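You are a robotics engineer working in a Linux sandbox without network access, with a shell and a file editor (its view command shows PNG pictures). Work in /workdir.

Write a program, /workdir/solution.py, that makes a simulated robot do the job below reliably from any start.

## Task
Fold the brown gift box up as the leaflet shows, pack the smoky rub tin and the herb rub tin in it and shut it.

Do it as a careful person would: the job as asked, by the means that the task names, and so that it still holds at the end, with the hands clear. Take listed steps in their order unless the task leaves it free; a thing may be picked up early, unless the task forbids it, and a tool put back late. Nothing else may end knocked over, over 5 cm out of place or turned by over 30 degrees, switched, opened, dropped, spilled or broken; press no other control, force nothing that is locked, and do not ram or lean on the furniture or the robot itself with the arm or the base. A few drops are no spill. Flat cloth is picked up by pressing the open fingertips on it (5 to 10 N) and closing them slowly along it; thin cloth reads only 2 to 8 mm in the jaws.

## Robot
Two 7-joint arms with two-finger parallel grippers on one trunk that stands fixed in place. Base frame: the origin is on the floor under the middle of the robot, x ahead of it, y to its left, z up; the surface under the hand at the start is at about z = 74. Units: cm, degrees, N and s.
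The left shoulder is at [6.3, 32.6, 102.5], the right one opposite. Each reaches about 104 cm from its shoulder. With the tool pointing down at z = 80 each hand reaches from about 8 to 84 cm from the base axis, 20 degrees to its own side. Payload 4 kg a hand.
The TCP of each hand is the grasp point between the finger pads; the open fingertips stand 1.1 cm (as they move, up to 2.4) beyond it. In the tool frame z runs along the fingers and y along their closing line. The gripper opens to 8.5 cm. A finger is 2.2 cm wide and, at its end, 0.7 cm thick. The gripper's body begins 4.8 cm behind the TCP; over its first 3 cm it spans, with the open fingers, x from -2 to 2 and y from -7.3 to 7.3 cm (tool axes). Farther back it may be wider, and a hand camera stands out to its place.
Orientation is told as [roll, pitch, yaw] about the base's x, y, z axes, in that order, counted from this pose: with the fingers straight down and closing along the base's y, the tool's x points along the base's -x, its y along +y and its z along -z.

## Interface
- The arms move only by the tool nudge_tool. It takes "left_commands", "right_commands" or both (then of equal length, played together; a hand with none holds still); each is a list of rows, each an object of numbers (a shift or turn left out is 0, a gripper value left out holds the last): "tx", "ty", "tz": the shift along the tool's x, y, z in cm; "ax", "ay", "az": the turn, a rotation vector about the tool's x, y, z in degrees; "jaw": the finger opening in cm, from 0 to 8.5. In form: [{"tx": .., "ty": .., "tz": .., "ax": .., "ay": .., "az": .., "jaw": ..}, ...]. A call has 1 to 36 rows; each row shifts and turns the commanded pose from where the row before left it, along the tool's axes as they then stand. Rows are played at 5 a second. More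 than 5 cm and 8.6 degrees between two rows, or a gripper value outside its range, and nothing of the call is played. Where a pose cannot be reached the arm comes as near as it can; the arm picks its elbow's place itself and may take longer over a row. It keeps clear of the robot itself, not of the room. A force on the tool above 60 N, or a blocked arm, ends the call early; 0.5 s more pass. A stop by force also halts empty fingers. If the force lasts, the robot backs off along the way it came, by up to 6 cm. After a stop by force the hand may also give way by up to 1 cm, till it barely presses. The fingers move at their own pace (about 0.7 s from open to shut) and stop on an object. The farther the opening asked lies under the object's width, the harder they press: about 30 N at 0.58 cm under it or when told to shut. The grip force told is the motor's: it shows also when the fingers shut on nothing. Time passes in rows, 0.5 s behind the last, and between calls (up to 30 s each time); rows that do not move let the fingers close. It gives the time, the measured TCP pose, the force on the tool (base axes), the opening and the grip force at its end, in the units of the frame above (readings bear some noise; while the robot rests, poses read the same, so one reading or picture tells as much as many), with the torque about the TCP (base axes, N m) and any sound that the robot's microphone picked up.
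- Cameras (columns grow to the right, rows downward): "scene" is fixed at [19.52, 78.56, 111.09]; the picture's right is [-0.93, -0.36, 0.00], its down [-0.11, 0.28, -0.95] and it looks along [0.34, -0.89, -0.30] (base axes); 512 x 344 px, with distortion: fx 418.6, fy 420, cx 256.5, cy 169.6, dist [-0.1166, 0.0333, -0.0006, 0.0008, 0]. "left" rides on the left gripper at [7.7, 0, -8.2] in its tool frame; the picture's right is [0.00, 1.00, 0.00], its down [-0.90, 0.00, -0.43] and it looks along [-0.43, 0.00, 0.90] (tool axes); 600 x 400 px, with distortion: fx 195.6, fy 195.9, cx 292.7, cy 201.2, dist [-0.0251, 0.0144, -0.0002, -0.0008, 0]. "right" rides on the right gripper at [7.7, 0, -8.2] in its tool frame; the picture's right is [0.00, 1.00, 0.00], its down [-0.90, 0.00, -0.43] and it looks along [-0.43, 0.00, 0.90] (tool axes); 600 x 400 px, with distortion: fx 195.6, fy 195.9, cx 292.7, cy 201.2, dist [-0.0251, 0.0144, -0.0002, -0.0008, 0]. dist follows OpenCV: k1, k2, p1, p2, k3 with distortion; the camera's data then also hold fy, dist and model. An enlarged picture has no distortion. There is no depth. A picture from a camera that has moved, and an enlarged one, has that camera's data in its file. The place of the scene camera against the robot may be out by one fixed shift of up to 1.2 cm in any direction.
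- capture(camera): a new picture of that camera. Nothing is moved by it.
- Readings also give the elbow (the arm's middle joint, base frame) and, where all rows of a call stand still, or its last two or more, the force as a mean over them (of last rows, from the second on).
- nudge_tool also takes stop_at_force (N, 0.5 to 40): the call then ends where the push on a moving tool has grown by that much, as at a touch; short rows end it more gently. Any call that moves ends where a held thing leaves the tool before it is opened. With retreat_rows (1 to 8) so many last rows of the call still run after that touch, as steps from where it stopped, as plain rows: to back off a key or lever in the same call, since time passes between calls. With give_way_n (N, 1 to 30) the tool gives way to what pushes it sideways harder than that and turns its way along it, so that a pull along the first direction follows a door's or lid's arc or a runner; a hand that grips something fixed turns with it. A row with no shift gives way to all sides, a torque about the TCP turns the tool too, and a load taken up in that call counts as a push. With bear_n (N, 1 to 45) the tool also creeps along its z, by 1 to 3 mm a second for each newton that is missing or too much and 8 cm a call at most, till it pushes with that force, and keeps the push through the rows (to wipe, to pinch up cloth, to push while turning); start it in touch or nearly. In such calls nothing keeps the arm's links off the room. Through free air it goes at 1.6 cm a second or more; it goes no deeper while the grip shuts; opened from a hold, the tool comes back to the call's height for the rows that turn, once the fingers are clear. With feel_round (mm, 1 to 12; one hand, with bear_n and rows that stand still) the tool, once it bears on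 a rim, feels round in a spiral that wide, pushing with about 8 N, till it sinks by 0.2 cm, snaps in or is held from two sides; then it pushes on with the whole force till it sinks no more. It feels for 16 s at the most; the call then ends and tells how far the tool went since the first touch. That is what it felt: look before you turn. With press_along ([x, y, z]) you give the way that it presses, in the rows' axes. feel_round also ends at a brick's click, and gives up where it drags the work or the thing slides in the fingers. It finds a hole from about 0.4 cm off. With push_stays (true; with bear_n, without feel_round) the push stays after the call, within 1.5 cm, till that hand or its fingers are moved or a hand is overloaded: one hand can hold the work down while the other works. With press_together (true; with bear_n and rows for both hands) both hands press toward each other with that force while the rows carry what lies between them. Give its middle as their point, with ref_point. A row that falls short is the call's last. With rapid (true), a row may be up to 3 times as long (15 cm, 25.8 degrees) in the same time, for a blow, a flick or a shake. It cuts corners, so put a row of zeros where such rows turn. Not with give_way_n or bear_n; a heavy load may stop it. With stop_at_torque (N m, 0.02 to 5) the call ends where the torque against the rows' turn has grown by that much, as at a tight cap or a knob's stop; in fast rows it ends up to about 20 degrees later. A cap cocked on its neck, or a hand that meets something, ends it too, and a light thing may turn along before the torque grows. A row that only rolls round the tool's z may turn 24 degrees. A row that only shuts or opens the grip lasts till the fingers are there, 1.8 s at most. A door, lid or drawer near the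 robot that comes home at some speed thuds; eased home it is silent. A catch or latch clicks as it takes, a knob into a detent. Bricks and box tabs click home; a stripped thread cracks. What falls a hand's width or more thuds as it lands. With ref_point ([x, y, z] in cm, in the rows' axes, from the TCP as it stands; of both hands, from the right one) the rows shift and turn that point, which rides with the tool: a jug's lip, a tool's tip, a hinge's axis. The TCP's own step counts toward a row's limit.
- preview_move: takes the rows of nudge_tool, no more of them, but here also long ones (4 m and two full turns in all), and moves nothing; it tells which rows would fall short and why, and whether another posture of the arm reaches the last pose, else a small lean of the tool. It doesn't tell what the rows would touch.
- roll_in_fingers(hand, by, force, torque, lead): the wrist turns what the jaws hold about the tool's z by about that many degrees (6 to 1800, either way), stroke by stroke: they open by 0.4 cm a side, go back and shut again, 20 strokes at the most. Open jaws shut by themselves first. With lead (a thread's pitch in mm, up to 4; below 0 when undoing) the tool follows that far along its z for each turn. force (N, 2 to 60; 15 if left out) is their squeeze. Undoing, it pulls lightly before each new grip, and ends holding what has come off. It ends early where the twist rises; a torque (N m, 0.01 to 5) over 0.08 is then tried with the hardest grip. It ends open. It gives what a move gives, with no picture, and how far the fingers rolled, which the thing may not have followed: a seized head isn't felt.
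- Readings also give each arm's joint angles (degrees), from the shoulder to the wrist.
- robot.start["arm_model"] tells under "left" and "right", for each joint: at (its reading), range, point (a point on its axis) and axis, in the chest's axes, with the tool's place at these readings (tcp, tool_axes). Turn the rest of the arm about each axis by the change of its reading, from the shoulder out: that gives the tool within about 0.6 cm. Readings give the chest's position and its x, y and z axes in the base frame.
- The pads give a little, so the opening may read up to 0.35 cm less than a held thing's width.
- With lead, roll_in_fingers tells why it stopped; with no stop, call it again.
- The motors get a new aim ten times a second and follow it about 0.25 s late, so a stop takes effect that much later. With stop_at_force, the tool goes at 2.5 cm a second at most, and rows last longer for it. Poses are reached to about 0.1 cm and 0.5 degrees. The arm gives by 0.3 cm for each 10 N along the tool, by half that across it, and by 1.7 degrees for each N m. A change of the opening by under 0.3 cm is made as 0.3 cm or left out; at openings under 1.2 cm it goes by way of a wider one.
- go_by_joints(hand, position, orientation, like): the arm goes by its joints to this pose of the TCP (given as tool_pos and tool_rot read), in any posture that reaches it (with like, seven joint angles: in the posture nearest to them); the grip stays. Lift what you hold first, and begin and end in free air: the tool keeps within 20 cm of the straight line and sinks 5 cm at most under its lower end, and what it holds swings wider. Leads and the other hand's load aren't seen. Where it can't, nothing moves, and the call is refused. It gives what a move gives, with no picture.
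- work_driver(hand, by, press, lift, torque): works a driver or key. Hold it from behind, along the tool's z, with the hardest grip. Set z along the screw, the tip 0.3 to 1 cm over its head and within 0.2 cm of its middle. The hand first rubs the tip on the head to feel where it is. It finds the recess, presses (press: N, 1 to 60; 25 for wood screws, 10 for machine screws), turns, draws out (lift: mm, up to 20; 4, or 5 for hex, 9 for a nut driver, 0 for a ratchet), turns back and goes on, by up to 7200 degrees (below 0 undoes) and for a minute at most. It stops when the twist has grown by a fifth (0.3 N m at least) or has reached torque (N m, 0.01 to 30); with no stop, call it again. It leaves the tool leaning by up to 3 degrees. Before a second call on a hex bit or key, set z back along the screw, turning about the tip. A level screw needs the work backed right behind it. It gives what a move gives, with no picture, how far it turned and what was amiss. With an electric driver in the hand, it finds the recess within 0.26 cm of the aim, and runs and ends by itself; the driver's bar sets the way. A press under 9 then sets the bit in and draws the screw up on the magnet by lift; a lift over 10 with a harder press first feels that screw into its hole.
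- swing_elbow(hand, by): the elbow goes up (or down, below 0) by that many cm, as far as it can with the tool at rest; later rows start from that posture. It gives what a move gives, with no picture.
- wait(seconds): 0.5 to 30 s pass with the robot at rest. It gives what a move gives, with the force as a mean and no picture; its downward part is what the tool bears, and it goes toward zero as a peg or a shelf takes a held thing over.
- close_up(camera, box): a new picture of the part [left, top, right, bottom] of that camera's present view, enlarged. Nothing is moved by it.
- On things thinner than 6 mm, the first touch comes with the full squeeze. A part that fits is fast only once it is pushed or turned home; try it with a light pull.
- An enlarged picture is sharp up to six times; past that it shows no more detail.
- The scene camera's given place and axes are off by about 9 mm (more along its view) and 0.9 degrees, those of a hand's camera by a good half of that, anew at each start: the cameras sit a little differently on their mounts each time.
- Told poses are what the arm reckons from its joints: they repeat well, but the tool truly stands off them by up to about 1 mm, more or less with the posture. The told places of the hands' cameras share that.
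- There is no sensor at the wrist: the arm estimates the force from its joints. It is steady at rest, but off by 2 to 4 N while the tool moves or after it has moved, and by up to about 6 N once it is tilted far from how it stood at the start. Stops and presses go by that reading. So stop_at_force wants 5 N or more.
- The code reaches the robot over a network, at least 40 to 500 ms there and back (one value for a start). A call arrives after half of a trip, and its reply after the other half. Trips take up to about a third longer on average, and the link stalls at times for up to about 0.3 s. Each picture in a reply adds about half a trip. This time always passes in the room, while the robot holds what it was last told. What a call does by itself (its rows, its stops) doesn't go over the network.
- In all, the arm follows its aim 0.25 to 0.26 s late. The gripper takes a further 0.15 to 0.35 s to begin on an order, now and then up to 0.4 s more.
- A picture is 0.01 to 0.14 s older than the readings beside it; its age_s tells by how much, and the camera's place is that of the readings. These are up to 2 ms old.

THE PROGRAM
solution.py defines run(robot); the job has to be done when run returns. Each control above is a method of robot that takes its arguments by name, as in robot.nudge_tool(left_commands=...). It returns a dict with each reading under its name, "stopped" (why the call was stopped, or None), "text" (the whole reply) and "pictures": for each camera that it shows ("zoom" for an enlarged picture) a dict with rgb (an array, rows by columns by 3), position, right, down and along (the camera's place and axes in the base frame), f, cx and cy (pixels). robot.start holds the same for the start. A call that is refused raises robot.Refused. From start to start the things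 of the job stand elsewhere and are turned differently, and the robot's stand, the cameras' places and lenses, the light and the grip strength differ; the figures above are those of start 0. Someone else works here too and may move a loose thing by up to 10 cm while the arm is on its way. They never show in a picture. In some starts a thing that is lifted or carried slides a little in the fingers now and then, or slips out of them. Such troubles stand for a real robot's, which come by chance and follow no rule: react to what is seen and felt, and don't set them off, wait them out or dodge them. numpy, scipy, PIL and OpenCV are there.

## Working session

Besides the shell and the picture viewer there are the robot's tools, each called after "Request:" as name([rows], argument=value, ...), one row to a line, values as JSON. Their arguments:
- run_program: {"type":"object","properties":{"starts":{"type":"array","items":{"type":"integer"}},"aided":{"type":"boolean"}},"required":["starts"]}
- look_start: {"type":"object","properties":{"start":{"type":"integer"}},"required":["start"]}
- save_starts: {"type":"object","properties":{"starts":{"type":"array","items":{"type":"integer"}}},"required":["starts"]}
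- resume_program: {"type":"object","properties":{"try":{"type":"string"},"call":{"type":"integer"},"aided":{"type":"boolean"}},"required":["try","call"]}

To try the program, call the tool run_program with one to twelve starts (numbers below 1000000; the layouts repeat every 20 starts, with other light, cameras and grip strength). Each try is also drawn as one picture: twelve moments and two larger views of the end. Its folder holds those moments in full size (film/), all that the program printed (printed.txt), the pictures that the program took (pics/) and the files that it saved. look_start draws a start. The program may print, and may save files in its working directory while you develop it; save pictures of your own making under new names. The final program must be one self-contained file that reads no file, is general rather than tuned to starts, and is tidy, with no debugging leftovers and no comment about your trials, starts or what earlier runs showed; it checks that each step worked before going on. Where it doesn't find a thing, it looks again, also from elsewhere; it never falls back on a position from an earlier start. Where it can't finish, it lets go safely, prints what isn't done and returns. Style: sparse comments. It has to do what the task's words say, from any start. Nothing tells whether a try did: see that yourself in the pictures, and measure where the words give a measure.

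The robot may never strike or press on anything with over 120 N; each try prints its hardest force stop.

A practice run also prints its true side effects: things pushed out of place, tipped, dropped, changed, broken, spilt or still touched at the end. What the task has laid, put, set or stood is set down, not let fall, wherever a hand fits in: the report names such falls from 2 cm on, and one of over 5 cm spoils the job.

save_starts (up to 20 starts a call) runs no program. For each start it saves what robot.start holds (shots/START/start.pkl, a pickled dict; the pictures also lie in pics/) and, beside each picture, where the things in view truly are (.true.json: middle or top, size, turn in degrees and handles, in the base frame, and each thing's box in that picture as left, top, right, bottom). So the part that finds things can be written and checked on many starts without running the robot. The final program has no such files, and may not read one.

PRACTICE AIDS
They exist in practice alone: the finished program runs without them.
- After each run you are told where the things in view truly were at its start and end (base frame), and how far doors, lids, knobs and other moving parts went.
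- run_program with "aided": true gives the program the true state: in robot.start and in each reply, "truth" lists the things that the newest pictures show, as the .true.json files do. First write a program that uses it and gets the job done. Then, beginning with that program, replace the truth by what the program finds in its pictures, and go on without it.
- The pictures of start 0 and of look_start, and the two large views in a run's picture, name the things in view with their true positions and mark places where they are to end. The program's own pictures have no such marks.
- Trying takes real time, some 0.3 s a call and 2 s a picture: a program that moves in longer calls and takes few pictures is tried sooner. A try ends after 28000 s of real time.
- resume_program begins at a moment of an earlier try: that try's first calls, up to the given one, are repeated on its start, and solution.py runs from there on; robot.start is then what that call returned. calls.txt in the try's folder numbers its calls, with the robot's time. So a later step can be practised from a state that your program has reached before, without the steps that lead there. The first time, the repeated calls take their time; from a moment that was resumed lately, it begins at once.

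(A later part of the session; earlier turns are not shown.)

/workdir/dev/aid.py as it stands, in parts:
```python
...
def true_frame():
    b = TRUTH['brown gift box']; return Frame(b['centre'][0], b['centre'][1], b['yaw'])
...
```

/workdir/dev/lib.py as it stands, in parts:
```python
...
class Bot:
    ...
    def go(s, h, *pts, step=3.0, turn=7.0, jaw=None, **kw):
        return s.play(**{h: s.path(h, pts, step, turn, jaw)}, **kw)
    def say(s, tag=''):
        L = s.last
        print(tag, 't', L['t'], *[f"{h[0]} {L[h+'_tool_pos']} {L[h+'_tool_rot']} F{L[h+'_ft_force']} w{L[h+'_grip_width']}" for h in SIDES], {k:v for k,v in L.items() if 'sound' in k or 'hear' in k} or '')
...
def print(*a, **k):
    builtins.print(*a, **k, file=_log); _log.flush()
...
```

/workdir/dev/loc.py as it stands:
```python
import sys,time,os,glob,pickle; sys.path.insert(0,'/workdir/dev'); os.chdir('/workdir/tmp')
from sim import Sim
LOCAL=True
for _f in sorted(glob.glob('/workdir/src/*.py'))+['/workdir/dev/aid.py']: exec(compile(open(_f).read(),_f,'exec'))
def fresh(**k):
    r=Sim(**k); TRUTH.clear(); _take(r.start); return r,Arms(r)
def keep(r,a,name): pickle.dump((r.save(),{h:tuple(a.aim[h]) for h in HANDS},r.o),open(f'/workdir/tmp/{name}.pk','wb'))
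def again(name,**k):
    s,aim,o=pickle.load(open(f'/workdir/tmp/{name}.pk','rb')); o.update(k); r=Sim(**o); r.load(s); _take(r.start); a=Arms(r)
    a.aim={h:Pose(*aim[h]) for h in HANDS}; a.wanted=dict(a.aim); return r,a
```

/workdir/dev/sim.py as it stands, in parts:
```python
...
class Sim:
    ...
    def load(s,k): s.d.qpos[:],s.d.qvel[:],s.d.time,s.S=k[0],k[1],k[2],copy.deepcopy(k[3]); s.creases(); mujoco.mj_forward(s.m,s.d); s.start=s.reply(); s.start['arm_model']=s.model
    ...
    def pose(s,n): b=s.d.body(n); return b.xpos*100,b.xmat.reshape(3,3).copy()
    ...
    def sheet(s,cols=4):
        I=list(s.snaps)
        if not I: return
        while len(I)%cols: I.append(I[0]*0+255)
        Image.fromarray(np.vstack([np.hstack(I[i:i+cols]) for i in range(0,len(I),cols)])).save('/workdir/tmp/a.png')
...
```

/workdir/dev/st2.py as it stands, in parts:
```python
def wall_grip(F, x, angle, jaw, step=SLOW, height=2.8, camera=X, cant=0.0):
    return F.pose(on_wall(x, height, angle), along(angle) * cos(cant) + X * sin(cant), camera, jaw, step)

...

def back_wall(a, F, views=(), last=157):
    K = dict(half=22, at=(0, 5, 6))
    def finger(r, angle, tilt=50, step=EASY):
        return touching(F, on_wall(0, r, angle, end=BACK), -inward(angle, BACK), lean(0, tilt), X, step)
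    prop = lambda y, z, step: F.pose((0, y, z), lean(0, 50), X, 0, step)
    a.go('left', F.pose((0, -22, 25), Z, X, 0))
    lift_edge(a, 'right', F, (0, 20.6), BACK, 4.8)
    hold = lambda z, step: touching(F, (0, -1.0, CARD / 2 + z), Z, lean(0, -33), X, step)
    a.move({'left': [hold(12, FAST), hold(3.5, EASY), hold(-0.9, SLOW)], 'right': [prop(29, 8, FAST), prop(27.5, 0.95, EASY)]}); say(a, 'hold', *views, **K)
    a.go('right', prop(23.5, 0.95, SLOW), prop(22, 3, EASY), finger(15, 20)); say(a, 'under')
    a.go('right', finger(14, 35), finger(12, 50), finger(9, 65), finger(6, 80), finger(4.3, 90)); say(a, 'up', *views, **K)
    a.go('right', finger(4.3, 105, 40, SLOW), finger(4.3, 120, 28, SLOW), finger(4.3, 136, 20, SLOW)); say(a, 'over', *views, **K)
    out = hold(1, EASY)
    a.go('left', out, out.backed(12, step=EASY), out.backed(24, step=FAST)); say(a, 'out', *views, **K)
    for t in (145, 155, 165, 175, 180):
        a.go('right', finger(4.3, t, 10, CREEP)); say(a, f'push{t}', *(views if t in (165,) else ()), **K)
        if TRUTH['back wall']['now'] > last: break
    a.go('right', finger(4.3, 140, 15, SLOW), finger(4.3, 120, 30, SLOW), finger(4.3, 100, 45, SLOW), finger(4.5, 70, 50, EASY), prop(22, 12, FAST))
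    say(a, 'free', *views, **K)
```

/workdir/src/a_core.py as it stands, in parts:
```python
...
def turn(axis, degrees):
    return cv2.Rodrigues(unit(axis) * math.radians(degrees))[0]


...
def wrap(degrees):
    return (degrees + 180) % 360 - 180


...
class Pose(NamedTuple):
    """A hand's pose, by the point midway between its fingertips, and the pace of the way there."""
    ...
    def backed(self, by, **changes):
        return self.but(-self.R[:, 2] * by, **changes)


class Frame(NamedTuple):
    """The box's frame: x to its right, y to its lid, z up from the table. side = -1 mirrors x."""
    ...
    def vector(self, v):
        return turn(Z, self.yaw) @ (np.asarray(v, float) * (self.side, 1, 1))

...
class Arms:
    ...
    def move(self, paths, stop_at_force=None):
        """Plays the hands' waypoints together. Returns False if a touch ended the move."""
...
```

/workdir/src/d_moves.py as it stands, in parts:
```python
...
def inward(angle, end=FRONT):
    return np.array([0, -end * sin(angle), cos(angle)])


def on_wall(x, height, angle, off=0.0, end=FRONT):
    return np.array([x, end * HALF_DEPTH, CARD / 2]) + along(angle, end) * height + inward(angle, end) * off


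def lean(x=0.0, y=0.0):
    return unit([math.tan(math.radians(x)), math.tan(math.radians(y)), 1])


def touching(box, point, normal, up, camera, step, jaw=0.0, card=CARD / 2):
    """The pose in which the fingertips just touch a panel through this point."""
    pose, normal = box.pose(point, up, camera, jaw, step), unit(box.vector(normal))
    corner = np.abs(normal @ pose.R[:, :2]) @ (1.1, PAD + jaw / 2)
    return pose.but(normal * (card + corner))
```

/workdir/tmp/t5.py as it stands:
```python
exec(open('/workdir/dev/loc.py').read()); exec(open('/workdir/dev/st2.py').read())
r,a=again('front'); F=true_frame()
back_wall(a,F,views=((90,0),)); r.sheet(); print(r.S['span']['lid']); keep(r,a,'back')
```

View /workdir/tmp/a.png

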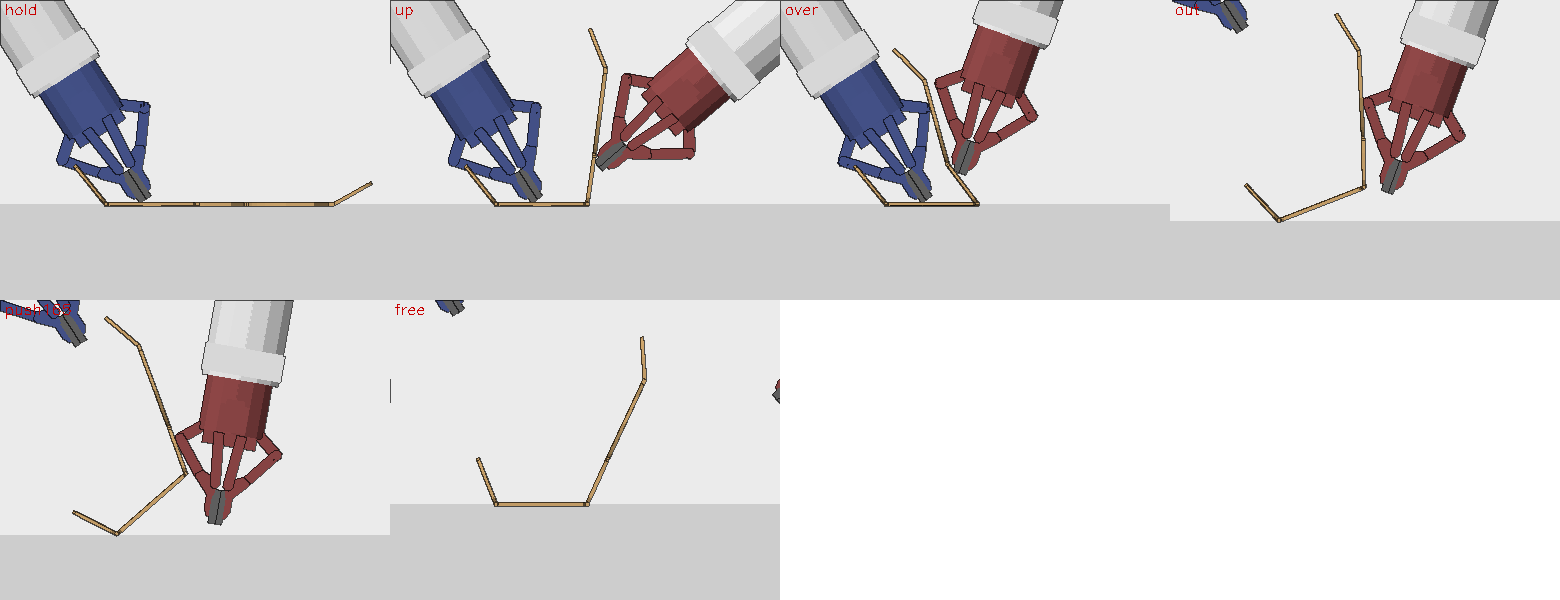

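```bash
cd /workdir; python3 - <<'E'
s=open('dev/st2.py').read()
s=s[:s.index("    a.go('right', finger(4.3, 105, 40, SLOW)")]+'''    a.go('right', finger(4.3, 105, 40, SLOW), finger(4.3, 120, 28, SLOW), finger(4.3, 134, 20, SLOW)); say(a, 'over', *views, **K)
    a.go('right', finger(4.3, 115, 30, EASY), finger(4.3, 90, 50, EASY), finger(4.3, 55, 55, EASY))
    g = lambda t, jaw=0, step=SLOW: wall_grip(F, -2.5, t, jaw, step)
    out = hold(1, EASY)
    a.go('left', out, out.backed(8, step=EASY), g(68, 3, FAST).backed(6), g(68, 3, EASY), *[g(68)] * 3); say(a, 'clamp', *views, **K)
    a.move({'right': [finger(4.3, 70, 55, SLOW), finger(4.3, 90, 50, SLOW), finger(4.3, 105, 40, SLOW)], 'left': [g(80)]}); say(a, 'again', *views, **K)
    a.move({'right': [finger(4.3, 120, 28, SLOW), finger(4.3, 135, 20, SLOW)], 'left': [g(70), g(60), g(45)]}); say(a, 'again', *views, **K)
    for t in (145, 155, 165, 175, 180, 185):
        a.go('right', finger(4.3, t, 10, CREEP)); say(a, f'push{t}', *(views if t in (175,) else ()), **K)
        if TRUTH['back wall']['now'] > last: break
    a.move({'right': [finger(4.3, 140, 15, SLOW), finger(4.3, 120, 30, SLOW), finger(4.3, 100, 45, SLOW), finger(4.5, 70, 50, EASY), prop(22, 12, FAST)], 'left': [g(45)] * 5 + [g(60), g(80)]})
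    say(a, 'free', *views, **K)
'''
open('dev/st2.py','w').write(s)
E
python3 tmp/t5.py | tail -26
```

```text
       R-LIMIT7=172 Lpad:floor=12 Lcoupler:FW=2 Rbracket:TF=1 Rfollower:TF=1
up t48.2 FW=51 BW=82 TF=29 box[39.98, 6.54, 74.15] 180.0 t0 L:F[ 0  0 22] w-0.05 e0.9 R:F[ 0 -4  0] w-0.15 e0.1 
       Lpad:floor=12 Lcoupler:FW=2 Rfollower:TF=1 Rcoupler:TF=1 Rbracket:TF=1 Rbracket:lid=1 Rpad:lid=2 Rpad:BW=2
over t50.3 FW=51 BW=125 L=-18 TF=29 box[39.98, 6.56, 74.15] 180.0 t0 L:F[ 0  0 22] w0.01 e0.9 R:F[ 0 -6  5] w-0.13 e0.3 
       Lpad:floor=13 Lcoupler:FW=2 Rpad:BW=5 Ldriver:lid=1
clamp t56.8 FW=126 BW=63 TF=29 box[42.43, 20.98, 77.66] 179.9 t42 L:F[-1  1  3] w-0.18 e0.2 R:F[0 0 0] w-0.04 e0.0 
       Lpad:floor=13 Lcoupler:FW=5 Rpad:BW=4 Ldriver:lid=1
again t58.9 FW=68 BW=64 TF=30 box[42.55, 22.39, 78.05] 179.3 t48 L:F[0 0 0] w-0.04 e0.0 R:F[0 0 0] w0.14 e0.0 
       Lcoupler:FW=2 Ldriver:FW=3 Rbracket:TF=0 Rfollower:TF=1
again t61.4 FW=69 BW=53 L=-7 TF=29 box[43.01, 27.67, 77.72] 177.2 t43 L:F[0 0 1] w0.04 e0.0 R:F[0 0 0] w-0.2 e0.0 
       Rbracket:TF=1 Rfollower:TF=1 Lpad:lid=1 Lwrist:FW=1
push145 t62.7 FW=69 BW=55 L=-6 TF=29 box[43.02, 28.27, 77.87] 177.1 t45 L:F[0 0 1] w0.04 e0.0 R:F[0 0 0] w-0.2 e0.0 
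       Lwrist:FW=1 Lpad:lid=1 Rbracket:TF=1
push155 t63.8 FW=69 BW=56 L=-6 TF=29 box[43.02, 28.73, 77.99] 177.1 t47 L:F[0 0 1] w0.1 e0.0 R:F[0 0 0] w-0.18 e0.0 
       Lwrist:FW=1 Lpad:lid=1 Rbracket:TF=0
push165 t64.9 FW=69 BW=57 L=-5 TF=29 box[43.03, 29.03, 78.07] 177.0 t49 L:F[0 0 1] w0.14 e0.0 R:F[0 0 0] w-0.13 e0.0 
       Lwrist:FW=1 Lpad:lid=1
push175 t66.0 FW=69 BW=58 L=-5 TF=29 box[43.04, 29.32, 78.14] 176.9 t50 L:F[0 0 1] w0.14 e0.0 R:F[0 0 0] w-0.04 e0.0 
       Lwrist:FW=1 Lpad:lid=1
push180 t66.7 FW=69 BW=59 L=-4 TF=29 box[43.05, 29.5, 78.19] 176.8 t51 L:F[0 0 1] w-0.04 e0.0 R:F[0 0 0] w0.14 e0.0 
       Lwrist:FW=0 Lpad:lid=1
push185 t67.4 FW=69 BW=59 L=-4 TF=29 box[43.06, 29.66, 78.23] 176.8 t51 L:F[0 0 0] w-0.2 e0.0 R:F[0 1 1] w-0.02 e0.1 
       Lwrist:FW=0 Lpad:lid=1
free t71.9 FW=68 BW=65 TF=29 box[43.05, 29.44, 78.86] 176.7 t65 L:F[0 0 0] w-0.04 e0.0 R:F[0 0 0] w-0.18 e0.1 
       Lwrist:FW=0 Lpad:lid=0
[np.float64(-19.325499601795816), np.float64(22.396015947033074)]
```

View /workdir/tmp/a.png

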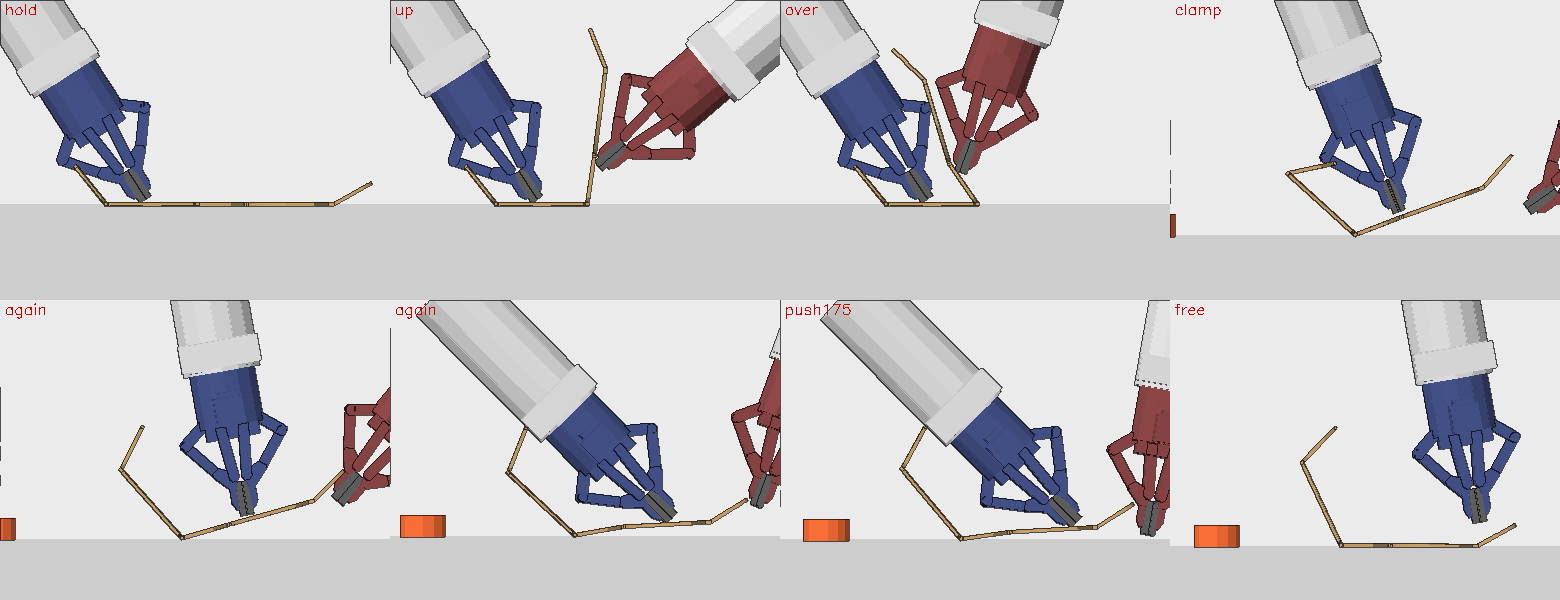

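```bash
cd /workdir; python3 - <<'E'
s=open('dev/st2.py').read()
s=s.replace("(0, -1.0, CARD / 2 + z), Z, lean(0, -33)","(0, 0, CARD / 2 + z), Z, lean(0, -14)")
s=s.replace("finger(4.3, 105, 40, SLOW), finger(4.3, 120, 28, SLOW), finger(4.3, 134, 20, SLOW)); say(a, 'over'","finger(4.3, 105, 45, SLOW), finger(4.3, 116, 40, SLOW)); say(a, 'over'")
s=s.replace("finger(4.3, 115, 30, EASY), finger(4.3, 90, 50, EASY), finger(4.3, 55, 55, EASY))","finger(4.3, 90, 50, EASY), finger(4.3, 70, 55, EASY), finger(5, 48, 62, EASY))")
s=s.replace("out, out.backed(8, step=EASY), g(68","out, out.but(Z * 7, step=FAST), g(68")
s=s.replace("[finger(4.3, 70, 55, SLOW), finger(4.3, 90, 50, SLOW), finger(4.3, 105, 40, SLOW)], 'left': [g(80)]","[finger(5, 48, 62)] * 3 + [finger(4.3, 70, 55, SLOW), finger(4.3, 90, 50, SLOW), finger(4.3, 105, 40, SLOW)], 'left': [g(88, step=EASY)]")
open('dev/st2.py','w').write(s)
E
python3 tmp/t5.py | tail -26
```

```text
       Rpad:lid=18 Rpad:TF=5
hold t42.4 FW=68 TF=29 box[39.98, 6.47, 74.15] 180.0 t0 L:F[ 0 -3 21] w-0.07 e0.9 R:F[0 0 0] w0.11 e0.0 
       R-LIMIT7=173 Lpad:floor=12
under t44.9 FW=68 BW=12 L=13 TF=38 box[39.98, 6.48, 74.15] 180.0 t0 L:F[ 0 -1 21] w-0.04 e0.9 R:F[ 0 -2  0] w-0.19 e0.1 
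       R-LIMIT7=172 Lpad:floor=12 Rbracket:TF=1 Rfollower:TF=1 Rcoupler:TF=0
up t48.2 FW=68 BW=82 TF=29 box[39.98, 6.49, 74.15] 180.0 t0 L:F[ 0  0 21] w-0.03 e0.9 R:F[ 0 -4  0] w-0.15 e0.1 
       Lpad:floor=11 Rcoupler:TF=1 Rfollower:TF=0 Rbracket:TF=1 Rbracket:lid=1 Rpad:lid=2 Rpad:BW=3
over t49.5 FW=68 BW=105 L=-22 TF=29 box[39.98, 6.56, 74.15] 180.0 t0 L:F[ 0  3 20] w-0.09 e0.9 R:F[ 0 -9  3] w-0.18 e0.4 
       Lpad:floor=12 Rpad:BW=6 Ldriver:lid=2
clamp t55.0 FW=67 BW=56 TF=29 box[39.99, 6.05, 74.23] -180.0 t1 L:F[0 0 0] w0.24 e0.0 R:F[0 0 0] w0.14 e0.0 
       Lpad:floor=11 Rpad:BW=5 Ldriver:lid=2 Rdriver:lid=0 Lpad:FW=13
again t58.1 FW=88 BW=103 TF=29 box[40.0, 6.11, 74.29] 179.9 t0 L:F[0 4 0] w0.24 e0.1 R:F[ 0 -4  0] w-0.05 e0.1 
       Lpad:FW=17 Rdriver:lid=0 Rpad:BW=4
again t60.8 FW=46 BW=131 TF=28 RBE=-2 LBE=-2 box[39.99, 6.27, 74.21] 179.8 t1 L:F[ 0  3 -3] w0.23 e0.2 R:F[ 0 -3  3] w-0.05 e0.2 
       Lpad:FW=19 Rpad:BW=5 Lbase:TF=0 Ldriver:TF=1
push145 t62.1 FW=46 BW=138 L=-7 TF=26 RBE=-7 LBE=-7 box[39.97, 6.46, 74.18] 179.6 t0 L:F[ 0  7 -4] w0.22 e0.3 R:F[ 0 -7  5] w-0.07 e0.4 
       Lpad:FW=21 Rpad:BW=9 Ldriver:TF=1
push155 t63.2 FW=46 BW=143 L=-14 TF=25 RBE=-13 LBE=-13 box[39.94, 6.72, 74.15] 179.3 t0 L:F[ 0 12 -6] w0.21 e0.5 R:F[ -1 -12  10] w0.06 e0.6 
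       Lpad:FW=27 Rpad:BW=16 Ldriver:TF=1
push165 t64.3 FW=46 BW=150 L=-23 TF=22 RBE=-25 LBE=-25 box[39.94, 6.72, 74.15] 179.3 t0 L:F[ 0 12 -6] w0.21 e0.5 R:F[  0 -10  19] w-0.16 e1.0 
       Lpad:FW=23 Rpad:BW=22 Ldriver:TF=1
push175 t65.4 FW=46 BW=166 L=-44 TF=20 RBE=-90 LBE=-90 box[39.93, 6.47, 74.15] 179.4 t0 L:F[ 0  5 -6] w0.22 e0.3 R:F[ 0 -4 13] w-0.06 e0.6 
       Lpad:FW=21 Rpad:BW=22 Ldriver:TF=1
free t69.9 FW=78 BW=96 L=-19 TF=29 RBE=-64 LBE=-64 box[40.03, 6.05, 74.35] 180.0 t2 L:F[0 0 0] w0.24 e0.0 R:F[0 0 0] w-0.02 e0.1 
       Lpad:FW=21 Rpad:BW=11 Ldriver:TF=1
[np.float64(-44.61338463936281), np.float64(22.17323387863193)]
```

View /workdir/tmp/a.png

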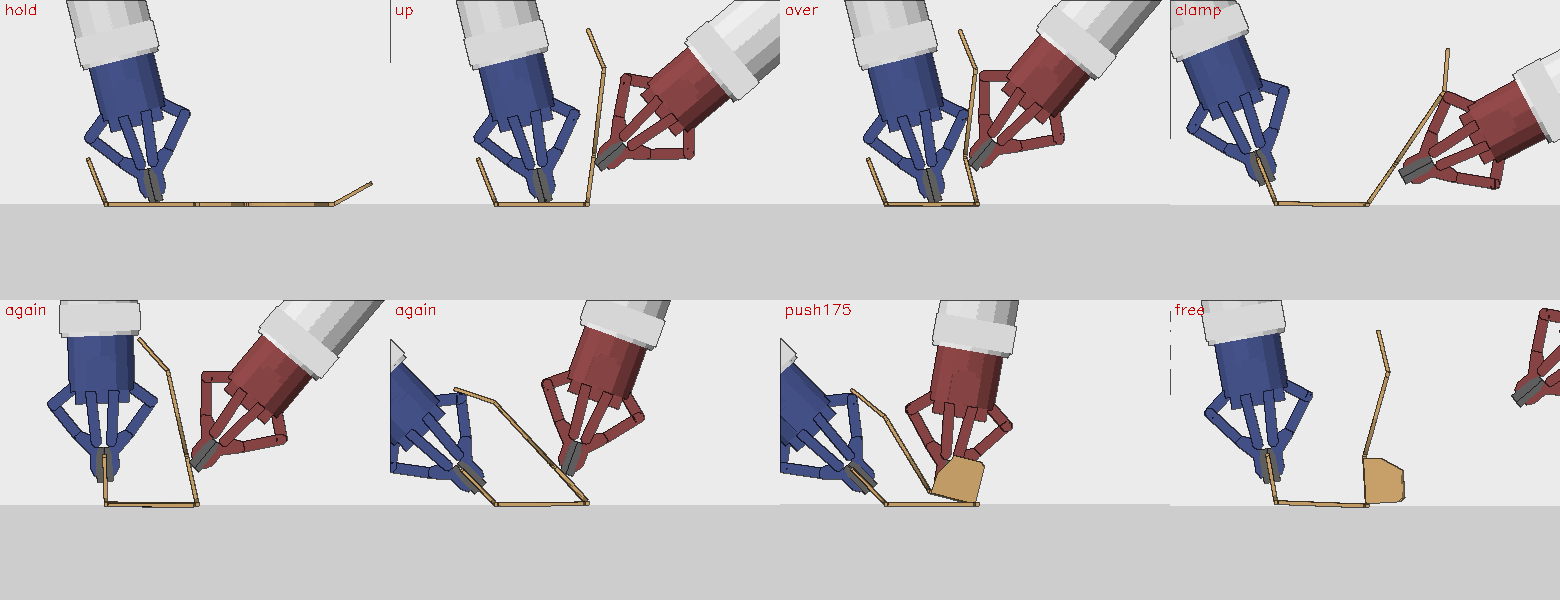

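```bash
cd /workdir; sed -i 's/for t in (145, 155, 165, 175, 180, 185):/for t in (145, 155, 160, 164, 167, 170, 173, 176, 180):/; s/last=157/last=150/' dev/st2.py; python3 tmp/t5.py | tail -8; cat > dev/st3.py <<'E'
def carry(a, h, F0, F1, x, cam=X, angle=80, lift=0.8):
    n = max(1, math.ceil(abs(wrap(F1.yaw - F0.yaw)) / 15))
    frames = [Frame(F0.x + (F1.x - F0.x) * t, F0.y + (F1.y - F0.y) * t, F0.yaw + wrap(F1.yaw - F0.yaw) * t, TABLE + lift, F0.side) for t in np.arange(n + 1) / n]
    a.go(h, *[wall_grip(f, x, angle, 0, 0.9, camera=cam) for f in frames], wall_grip(F1, x, 68, 0, camera=cam))

def hold(F, angle=90, jaw=0, step=SLOW, press=0.0):
    """F is the frame of the working side."""
    return wall_grip(F, -3.0, angle, jaw, step, 2.2, X, -30).but(-Z * press)

def ear(a, h, F, end, wall, views=(), last=160):
    K = dict(half=13, at=(F.side * 6, 0, 5))
    def finger(angle, step=SLOW, gap=0.0):
        point = on_wall(EAR_X + 3.4 * cos(angle), 2.5, wall, 3.4 * sin(angle), end)
        normal = X * sin(angle) - inward(wall, end) * cos(angle)
        up = lean(np.interp(angle, [60, 150], [45, 30]), end * np.interp(angle, [0, 90, 150], [20, 0, -15 if end == BACK else -5]))
        return touching(F, point + normal * gap, normal, up, -Y, step)
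    first = finger(-22, EASY, 1.0)
    a.go(h, first.backed(9, step=FAST), first, *[finger(t, EASY if t < 100 else SLOW) for t in (*range(-10, last, 20), last)]); say(a, 'ear', *views, **K)
    a.go(h, *[finger(t, EASY) for t in range(last - 20, 60, -20)], finger(70, EASY, 1.0), finger(70, FAST, 1.0).backed(8)); say(a, 'ear off')

def side(a, h, F, views=(), y=-0.5):
    o = OTHER[h]; K = dict(half=15, at=(F.side * 7, 0, 5))
    prop = lambda x, z, step: F.pose((x, y, z), lean(50, -8), -Y, 0, step)
    def finger(r, angle, tilt=50, step=EASY):
        return touching(F, (SIDE_X + r * cos(angle), y, CARD / 2 + r * sin(angle)), (sin(angle), 0, -cos(angle)), lean(tilt, -12), -Y, step)
    g = hold(F, 66); M = turn(F.vector(Y) * F.side, -5); pivot = F.point((-20, 0, 0))
    lifted = Pose(pivot + M @ (g.tip - pivot) + Z * 0.8, M @ g.R, 0, SLOW)
    a.move({o: [g, lifted], h: [prop(25, 8, FAST), prop(23, 1.1, EASY)]}); say(a, 'lift', *views, **K)
    a.go(h, prop(18.5, 1.1, SLOW))
    a.go(o, g, hold(F, 90, press=0.5)); say(a, 'under', *views, **K)
    a.go(h, finger(9, 20), finger(7.5, 40), finger(5.5, 60), finger(4.5, 75, step=SLOW), finger(4.5, 93, 45, SLOW)); say(a, 'up', *views, **K)
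    def roll(angle, step=SLOW, gap=0.1, reach=3.4):
        strip = min(90, angle * 0.78)
        hinge = np.array([SIDE_X - 0.69 * sin(strip), y, 5.66 + 0.69 * cos(strip)])
        normal = np.array([cos(angle), 0, sin(angle)])
        point = hinge + reach * np.array([-sin(angle), 0, cos(angle)]) + normal * CARD / 2
        tilt = np.interp(angle, [0, 90, 180], [35, 25, 0])
        across = np.array([cos(tilt), 0, -sin(tilt)])
        if across @ normal > 0: point = point + across * PAD
        jaw = max(0, (SIDE_X + CARD / 2 + gap - point[0]) / cos(tilt)) if angle >= 90 else np.interp(angle, [0, 90], [2, 4.9])
        up = np.array([sin(tilt), 0, cos(tilt)]) * cos(12) - Y * sin(12)
        return F.pose(point + across * jaw / 2, up, np.cross(up, across) * -1, jaw, step)
    a.go(h, finger(8.5, 91, 40), roll(0, EASY), *[roll(t) for t in range(15, 91, 15)]); say(a, 'over', *views, **K)
    a.go(h, *[roll(t, CREEP) for t in range(100, 141, 10)]); say(a, 'down', *views, **K)
    a.go(h, *[roll(t, CREEP) for t in range(150, 181, 10)], *[roll(180, gap=0)._replace(jaw=0)] * 3); say(a, 'squeeze', *views, **K)
    a.go(h, roll(180, CREEP, 0).but(-Z * 1.8, jaw=0)); say(a, 'press')
    end = roll(180, CREEP, 0)
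    a.go(h, end.but(-Z * 0.6, jaw=0), *[end.but(-Z * 0.6, jaw=3)] * 2); say(a, 'open', *views, **K)
    a.go(h, end.but(Z * 1, jaw=3, step=EASY), end._replace(jaw=3).backed(9, step=FAST)); say(a, 'off')
E
cat > tmp/t6.py <<'E'
exec(open('/workdir/dev/loc.py').read()); exec(open('/workdir/dev/st2.py').read()); exec(open('/workdir/dev/st3.py').read())
r,a=again('back'); F=Frame(40,6.1,180); F2=Frame(40,0,270)
a.go('right',Frame(40,0,270).pose((26,0,22),lean(20,0),-Y,0))
carry(a,'left',F,F2,-2.5); say(a,'turned',(30,20))
F=true_frame()
a.go('left',*[wall_grip(F,-2.5,68,1.5)]*2,hold(F,68,1.5),*[hold(F,68)]*3,hold(F,90,press=.5)); say(a,'held',(30,20))
ear(a,'right',F,BACK,83,views=((30,20),(0,89)))
ear(a,'right',F,FRONT,90,views=((30,20),(0,89)))
keep(r,a,'ears'); r.sheet()
E
python3 tmp/t6.py
```

```text
       Lpad:FW=24 Rpad:BW=19 Ldriver:TF=1
push164 t64.8 FW=46 BW=149 L=-22 TF=22 RBE=-24 LBE=-24 box[39.93, 6.72, 74.15] 179.2 t0 L:F[ 0 11 -7] w0.22 e0.5 R:F[  0 -10  18] w-0.08 e0.9 
       Lpad:FW=22 Rpad:BW=21 Ldriver:TF=1
push167 t65.5 FW=46 BW=156 L=-31 TF=20 RBE=-69 LBE=-69 box[39.93, 6.64, 74.15] 179.3 t0 L:F[ 0  9 -7] w0.21 e0.4 R:F[ 0 -8 14] w-0.14 e0.7 
       Lpad:FW=20 Rpad:BW=22 Ldriver:TF=1
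free t69.8 FW=77 BW=88 L=-7 TF=29 RBE=-45 LBE=-45 box[40.03, 6.06, 74.37] 180.0 t2 L:F[0 0 0] w0.24 e0.0 R:F[0 0 0] w-0.09 e0.1 
       Lpad:FW=22 Rpad:BW=14 Ldriver:TF=1
[np.float64(-32.53057554351713), np.float64(22.17323387863193)]
turned t76.0 FW=66 BW=88 L=-7 TF=29 RBE=-45 LBE=-45 box[39.82, 0.03, 74.36] -90.0 t2 L:F[0 0 0] w0.24 e0.0 R:F[0 0 0] w-0.12 e0.0 
       Lpad:FW=14 L-TRUNK=17
held t80.5 FW=90 BW=89 L=-7 TF=29 RBE=-45 LBE=-45 box[39.79, 0.09, 74.15] -90.0 t0 L:F[-1  0  9] w0.24 e0.4 R:F[0 0 0] w-0.04 e0.0 
       L-TRUNK=17 Lpad:FW=15 L-LIMIT4=145 L-UNREACH=2
ear t86.6 FW=90 BW=82 L=-7 TF=29 RBE=154 LBE=-45 box[39.9, 0.32, 74.15] -89.7 t0 L:F[1 1 2] w0.23 e0.1 R:F[-1 -1  0] w-0.14 e0.1 
       Lpad:FW=26 Rpad:RBE=31
ear off t88.7 FW=90 BW=89 L=-7 TF=29 RBE=87 LBE=-45 box[39.82, 0.28, 74.16] -90.0 t0 L:F[-1  0  1] w0.24 e0.0 R:F[0 0 0] w-0.09 e0.1 
       Lpad:FW=13 Rpad:RBE=2
ear t94.4 FW=89 BW=89 L=-7 TF=29 RFE=156 RBE=87 LBE=-45 box[39.76, 0.33, 74.24] -90.2 t1 L:F[-2  1  1] w0.19 e0.1 R:F[ 2 -1  0] w-0.08 e0.1 
       Lpad:FW=30 R-UNREACH=12 R-LIMIT4=144 Rpad:RFE=3
ear off t96.5 FW=88 BW=89 L=-7 TF=29 RFE=88 RBE=87 LBE=-45 box[39.81, 0.33, 74.27] -90.0 t1 L:F[0 0 1] w0.24 e0.0 R:F[0 0 0] w-0.14 e0.1 
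       Lpad:FW=15 Rpad:RFE=2
```

View /workdir/tmp/a.png

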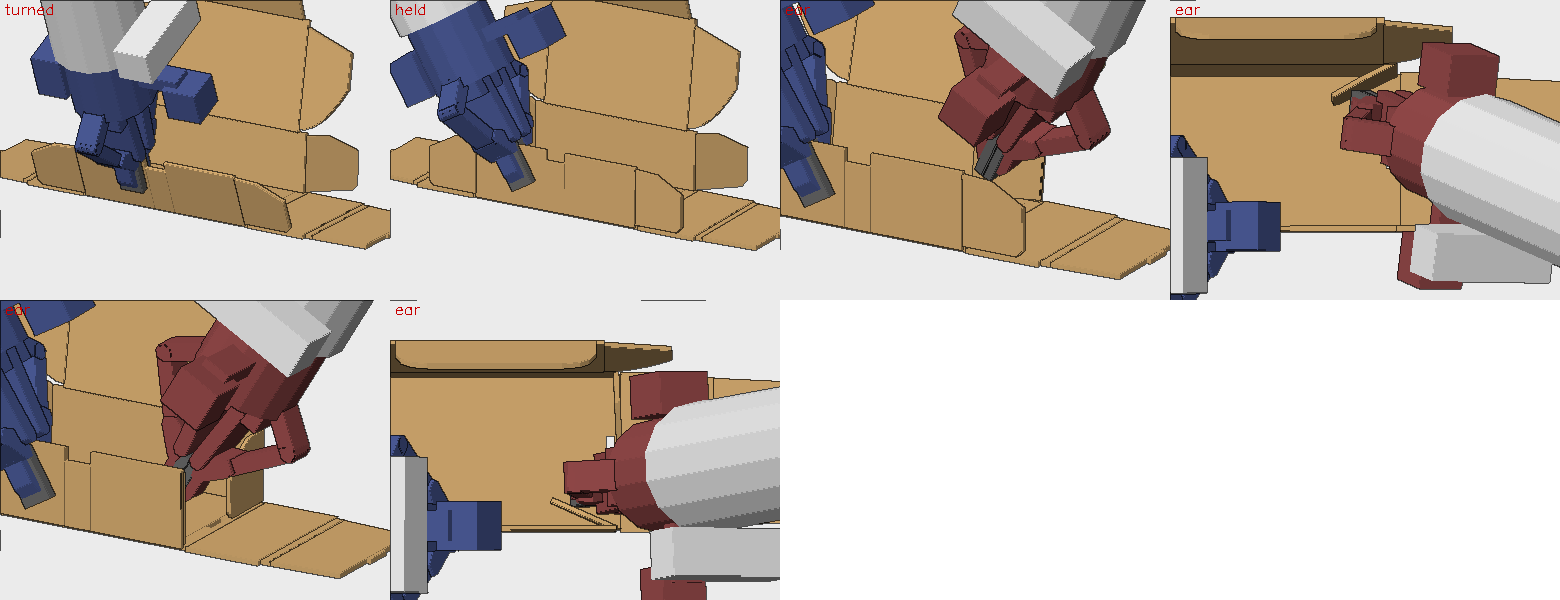

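```bash
cd /workdir; cat > tmp/t7.py <<'E'
exec(open('/workdir/dev/loc.py').read()); exec(open('/workdir/dev/st2.py').read()); exec(open('/workdir/dev/st3.py').read())
r,a=again('ears'); F=Frame(39.82,0.03,270)
side(a,'right',F,views=((0,5),))
keep(r,a,'side'); r.sheet()
E
python3 tmp/t7.py
```

```text
lift t98.8 FW=63 BW=88 L=-7 TF=29 RFE=88 RBE=87 LBE=-45 box[39.52, 0.44, 77.02] -90.0 t6 L:F[ 0  0 -1] w0.24 e0.0 R:F[0 0 0] w-0.08 e0.0 
       Lpad:FW=15 L-LIMIT4=143 L-UNREACH=6
under t103.0 FW=88 BW=89 L=-7 TF=29 ROW=10 RWT=6 RIW=5 RFE=88 RBE=87 LBE=-45 box[39.81, 0.32, 74.35] -90.0 t1 L:F[-1  0  1] w0.24 e0.1 R:F[0 0 0] w-0.09 e0.0 
       Lpad:FW=15 L-UNREACH=5 L-LIMIT4=143 Rbracket:RIW=1
up t106.1 FW=88 BW=88 L=-7 TF=29 ROW=87 RFE=89 RBE=89 LBE=-45 box[39.81, 0.45, 74.34] -90.0 t2 L:F[-1  2  1] w0.24 e0.1 R:F[ 0 -2  0] w0.06 e0.1 
       Lpad:FW=11 Rbracket:RIW=2 Rfollower:RIW=2 Rpad:RIW=1 Rpad:RWT=1 Rcoupler:RIW=1 Rpad:ROW=3 Rbracket:RWT=1
over t109.8 FW=88 BW=88 L=-7 TF=29 ROW=90 RWT=74 RIW=21 RFE=90 RBE=90 LBE=-45 box[39.82, 0.47, 74.29] -89.9 t2 L:F[ 0  1 -1] w0.24 e0.1 R:F[ 0 -1  3] w4.76 e0.1 
       Lpad:FW=11 Rpad:ROW=3 Rpad:RWT=2 Rpad:RIW=3
down t112.3 FW=88 BW=88 L=-7 TF=29 ROW=89 RWT=99 RIW=45 RFE=90 RBE=90 LBE=-45 box[39.82, 0.38, 74.28] -90.1 t1 L:F[ 0 -1 -1] w0.24 e0.1 R:F[0 2 3] w3.33 e0.1 
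       Lpad:FW=12 Rpad:RIW=3
squeeze t114.2 FW=89 BW=88 L=-7 TF=29 ROW=89 RWT=99 RIW=82 RFE=90 RBE=90 LBE=-45 box[39.84, 0.25, 74.27] -90.1 t1 L:F[ 0 -4 -1] w0.24 e0.2 R:F[0 4 2] w0.87 e0.2 click
       Lpad:FW=14 Rpad:RIW=23 Rpad:ROW=45
press t115.9 FW=90 BW=88 L=-7 TF=29 ROW=90 RWT=103 RIW=78 RFE=90 RBE=90 LBE=-45 box[39.85, 0.24, 74.25] -90.0 t1 L:F[ 1 -3 -2] w0.24 e0.2 R:F[ 0  4 29] w0.86 e1.3 
       Lpad:FW=12 Rpad:ROW=40 Rpad:RIW=22
open t118.5 FW=88 BW=88 L=-7 TF=29 ROW=89 RWT=98 RIW=80 RFE=90 RBE=90 LBE=-45 box[39.82, 0.3, 74.3] -90.0 t2 L:F[0 0 1] w0.24 e0.0 R:F[0 0 0] w3.0 e0.0 
       Lpad:FW=11 Rpad:ROW=38 Rpad:RIW=26
off t119.8 FW=88 BW=87 L=-7 TF=29 ROW=89 RWT=98 RIW=81 RFE=90 RBE=90 LBE=-45 box[39.81, 0.3, 74.31] -90.0 t2 L:F[0 0 1] w0.24 e0.0 R:F[ 0  0 -1] w3.0 e0.1 
       Lpad:FW=9
```

View /workdir/tmp/a.png

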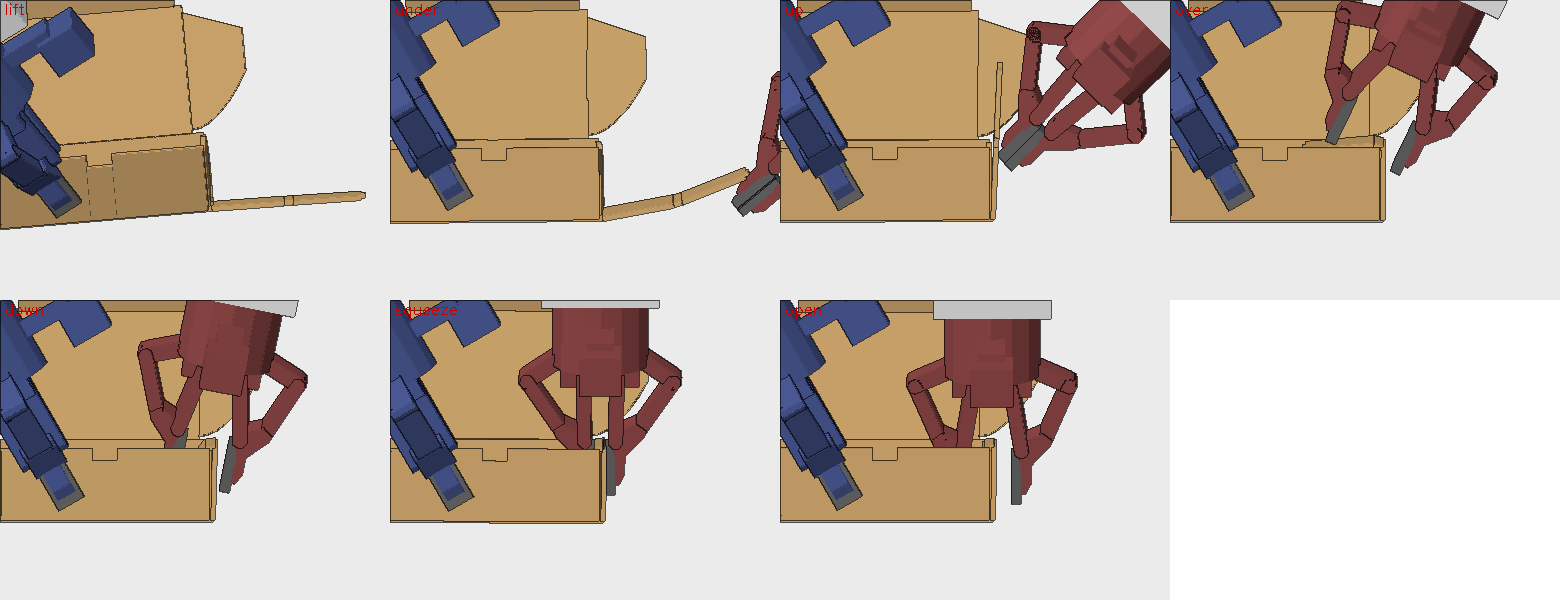

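```bash
cd /workdir; python3 - <<'E'
import json,glob
for n in range(20):
    seen={}
    for f in glob.glob(f'shots/{n}/pics/*.true.json'):
        for t in json.load(open(f))['things']: seen[t['name']]=t
    b=seen['brown gift box']
    print(n,b['centre'][:2],b['yaw']%360,[ (k[:5],v['centre'][:2]) for k,v in seen.items() if 'gift box' not in k])
E
cat tmp/top.py; cat dev/show.sh dev/sheet.py; cat runs/015_start17/calls.txt | tail -5
```

```text
0 [44.9, 11.0] 210.0 [('smoky', [43.3, 28.3]), ('herb ', [43.3, -27.6])]
1 [50.9, 0.1] 221.0 [('smoky', [49.8, 33.4]), ('herb ', [55.4, -31.5])]
2 [44.8, -7.0] 212.0 [('smoky', [38.1, 10.9]), ('herb ', [54.9, -48.1])]
3 [51.8, -11.8] 330.0 [('smoky', [45.5, 13.6]), ('herb ', [37.7, -21.0])]
4 [45.7, -3.9] 321.0 [('smoky', [49.5, 32.0]), ('herb ', [33.5, -27.2])]
5 [35.3, 3.8] 288.0 [('smoky', [34.3, 26.9]), ('herb ', [34.3, -27.8])]
6 [42.4, 0.7] 204.0 [('smoky', [29.0, 25.5]), ('herb ', [28.9, -21.4])]
7 [39.3, -10.9] 246.0 [('smoky', [55.3, 18.8]), ('herb ', [40.3, -34.8])]
8 [38.4, 4.8] 333.0 [('smoky', [33.9, 31.5]), ('herb ', [27.4, -25.0])]
9 [43.1, -1.8] 179.0 [('smoky', [55.9, 13.4]), ('herb ', [40.1, -45.0])]
10 [43.7, -10.2] 250.0 [('smoky', [55.2, 18.1]), ('herb ', [38.4, -33.7])]
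11 [41.8, -0.5] 268.0 [('smoky', [57.6, 23.5]), ('herb ', [62.5, -29.0])]
12 [49.8, 5.1] 345.0 [('smoky', [44.5, 33.3]), ('herb ', [43.2, -19.2])]
13 [37.8, 0.3] 199.0 [('smoky', [37.7, 16.8]), ('herb ', [29.2, -41.2])]
14 [34.9, 15.3] 236.0 [('smoky', [27.2, 30.3]), ('herb ', [38.5, -12.1])]
15 [56.6, 11.6] 234.0 [('smoky', [29.2, 16.6]), ('herb ', [72.3, -23.8])]
16 [50.5, -6.4] 146.0 [('smoky', [39.7, 26.0]), ('herb ', [36.9, -31.3])]
17 [43.9, 5.0] 272.0 [('smoky', [46.5, 32.0]), ('herb ', [39.4, -22.8])]
18 [51.1, -3.8] 271.0 [('smoky', [37.4, 8.0]), ('herb ', [50.5, -41.3])]
19 [40.8, -17.5] 304.0 [('smoky', [29.0, 22.1]), ('herb ', [28.7, -41.3])]
import sys,json,numpy as np,cv2
from PIL import Image
def top(path,S=3,z=74.0,xr=(10,100),yr=(-65,65)):
    J=json.load(open(path[:-4]+'.json')); im=np.array(Image.open(path).convert('RGB'))
    xs=np.arange(xr[1],xr[0],-1/S); ys=np.arange(yr[1],yr[0],-1/S); Y,X=np.meshgrid(ys,xs)
    P=np.stack([X,Y,X*0+z],-1)-J['position']
    d=P@J['along']; u=P@J['right']/d; v=P@J['down']/d
    r=u*u+v*v
    if 'dist' in J:
        k1,k2,p1,p2,k3=J['dist']; g=1+k1*r+k2*r*r
        u,v=u*g+2*p1*u*v+p2*(r+2*u*u),v*g+p1*(r+2*v*v)+2*p2*u*v
    U,V=(J['cx']+J['f']*u),(J['cy']+J.get('fy',J['f'])*v)
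    ok=(d>0)&(U>0)&(U<im.shape[1]-1)&(V>0)&(V<im.shape[0]-1)&(r<4)
    return cv2.remap(im,U.astype('f4'),V.astype('f4'),cv2.INTER_LINEAR)*ok[...,None].astype('u1')
out=[]
for s in range(20):
    a=[top(f'shots/{s}/pics/000_{c}.png') for c in ('left','right')]
    o=np.where((a[1].sum(2)>a[0].sum(2))[...,None]&(a[0].sum(2)<170)[...,None],a[1],a[0]).copy()
    for x in range(20,100,10):
        cv2.line(o,(0,(100-x)*3),(390,(100-x)*3),(0,255,255) if x==40 else (90,90,255),1) if x%20==0 else None
        cv2.putText(o,str(x),(0,(100-x)*3),0,.35,(255,255,0),1)
    cv2.line(o,(195,0),(195,270),(90,90,255),1)
    cv2.putText(o,str(s),(360,16),0,.6,(255,255,0),2); out.append(o)
Image.fromarray(np.vstack([np.hstack(out[i:i+4]) for i in range(0,20,4)])).save('tmp/a.png')
#!/bin/bash
cd /workdir; d=$(ls -d runs/* | tail -1); cat $d/log.txt | cut -c1-${W:-260}; tail -5 $d/printed.txt; python3 dev/sheet.py - "$@" 2>/dev/null; date
import sys,glob,numpy as np,cv2
from PIL import Image
d=sys.argv[1] if len(sys.argv)>1 and sys.argv[1]!='-' else sorted(glob.glob('/workdir/runs/*'))[-1]
cols=int(sys.argv[2]) if len(sys.argv)>2 else 3
sel=sys.argv[3] if len(sys.argv)>3 else ':'
fs=[f for f in sorted(glob.glob(d+'/pics/*.png')) if '000_' not in f]
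fs=eval('fs['+sel+']') if ':' in sel else [fs[int(i)] for i in sel.split(',')]
W=int(sys.argv[4]) if len(sys.argv)>4 else 510
H=W*2//3
ims=[]
for f in fs:
    im=cv2.resize(np.array(Image.open(f).convert('RGB')),(W,H),interpolation=cv2.INTER_AREA)
    cv2.putText(im,f.split('/')[-1][:-4],(4,16),0,0.55,(255,255,0),1); ims.append(im)
while len(ims)%cols: ims.append(ims[0]*0)
Image.fromarray(np.vstack([np.hstack(ims[i:i+cols]) for i in range(0,len(ims),cols)])).save('/workdir/tmp/a.png'); print(d,len(fs))
43 89.5 s close_up
44 91.1 s nudge_tool
45 93.8 s nudge_tool
46 94.0 s capture
47 94.2 s close_up
```

Request:
save_starts(starts=[29,49,69,89,109])

```text
shots/29: start.pkl, pics/000_scene.true.json, pics/000_right.true.json, pics/000_left.true.json
shots/49: start.pkl, pics/000_scene.true.json, pics/000_right.true.json, pics/000_left.true.json
shots/69: start.pkl, pics/000_scene.true.json, pics/000_right.true.json, pics/000_left.true.json
shots/89: start.pkl, pics/000_scene.true.json, pics/000_right.true.json, pics/000_left.true.json
shots/109: start.pkl, pics/000_scene.true.json, pics/000_right.true.json, pics/000_left.true.json
```

```bash
cd /workdir; python3 - <<'E'
import pickle
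for n in (9,29,49,69,89,109):
    s=pickle.load(open(f'shots/{n}/start.pkl','rb')); print(n,s['pictures']['scene']['f'],s['left_tool_pos'],s['left_joint angles'],s['right_tool_pos'],s['right_joint angles'], list(s['pictures']['scene']))
E
cat > dev/mk.sh <<'E'
#!/bin/bash
cd /workdir; cat src/*.py dev/aid.py "$@" > solution.py; python3 -m py_compile solution.py && rm -rf __pycache__
E
```

```text
9 418.6 [43.46, 15.01, 106.93] [-0.6, 18.1, -36.2, 84.3, 10.7, 81.1, 144.0] [51.13, -35.76, 106.55] [35.4, 27.6, 63.7, 80.5, -24.7, 86.7, -153.0] ['position', 'right', 'down', 'along', 'f', 'cx', 'cy', 'fy', 'dist', 'model', 'age_s', 'rgb']
29 418.6 [52.88, 12.54, 99.0] [6.4, 33.3, -29.9, 75.8, 16.4, 75.2, 143.6] [44.71, -30.95, 107.16] [-48.5, 34.0, -87.4, 88.2, 33.8, 89.9, 141.6] ['position', 'right', 'down', 'along', 'f', 'cx', 'cy', 'fy', 'dist', 'model', 'age_s', 'rgb']
49 418.6 [43.56, 14.76, 106.21] [-0.4, 18.6, -36.5, 85.0, 11.1, 80.0, 143.4] [53.45, -32.74, 100.43] [-35.5, 39.3, -65.8, 81.3, 35.6, 82.1, 149.5] ['position', 'right', 'down', 'along', 'f', 'cx', 'cy', 'fy', 'dist', 'model', 'age_s', 'rgb']
69 418.6 [44.77, 10.45, 104.11] [13.4, 21.8, -24.5, 82.5, 9.0, 77.7, 141.7] [50.93, -37.05, 102.44] [35.3, 30.1, 65.7, 86.7, -27.7, 81.0, -148.1] ['position', 'right', 'down', 'along', 'f', 'cx', 'cy', 'fy', 'dist', 'model', 'age_s', 'rgb']
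89 398.7 [51.4, 17.71, 100.74] [-15.3, 37.9, -61.9, 80.1, 33.2, 81.5, 133.7] [58.21, -37.61, 97.87] [27.9, 43.5, 65.8, 76.7, -39.2, 83.8, -144.7] ['position', 'right', 'down', 'along', 'f', 'cx', 'cy', 'fy', 'dist', 'model', 'age_s', 'rgb']
109 402.0 [45.48, 6.66, 108.16] [23.7, 23.6, -16.0, 71.0, 6.4, 86.3, 141.1] [45.11, -30.31, 107.07] [-46.6, 33.6, -85.7, 87.5, 33.5, 89.6, 141.5] ['position', 'right', 'down', 'along', 'f', 'cx', 'cy', 'fy', 'dist', 'model', 'age_s', 'rgb']
```

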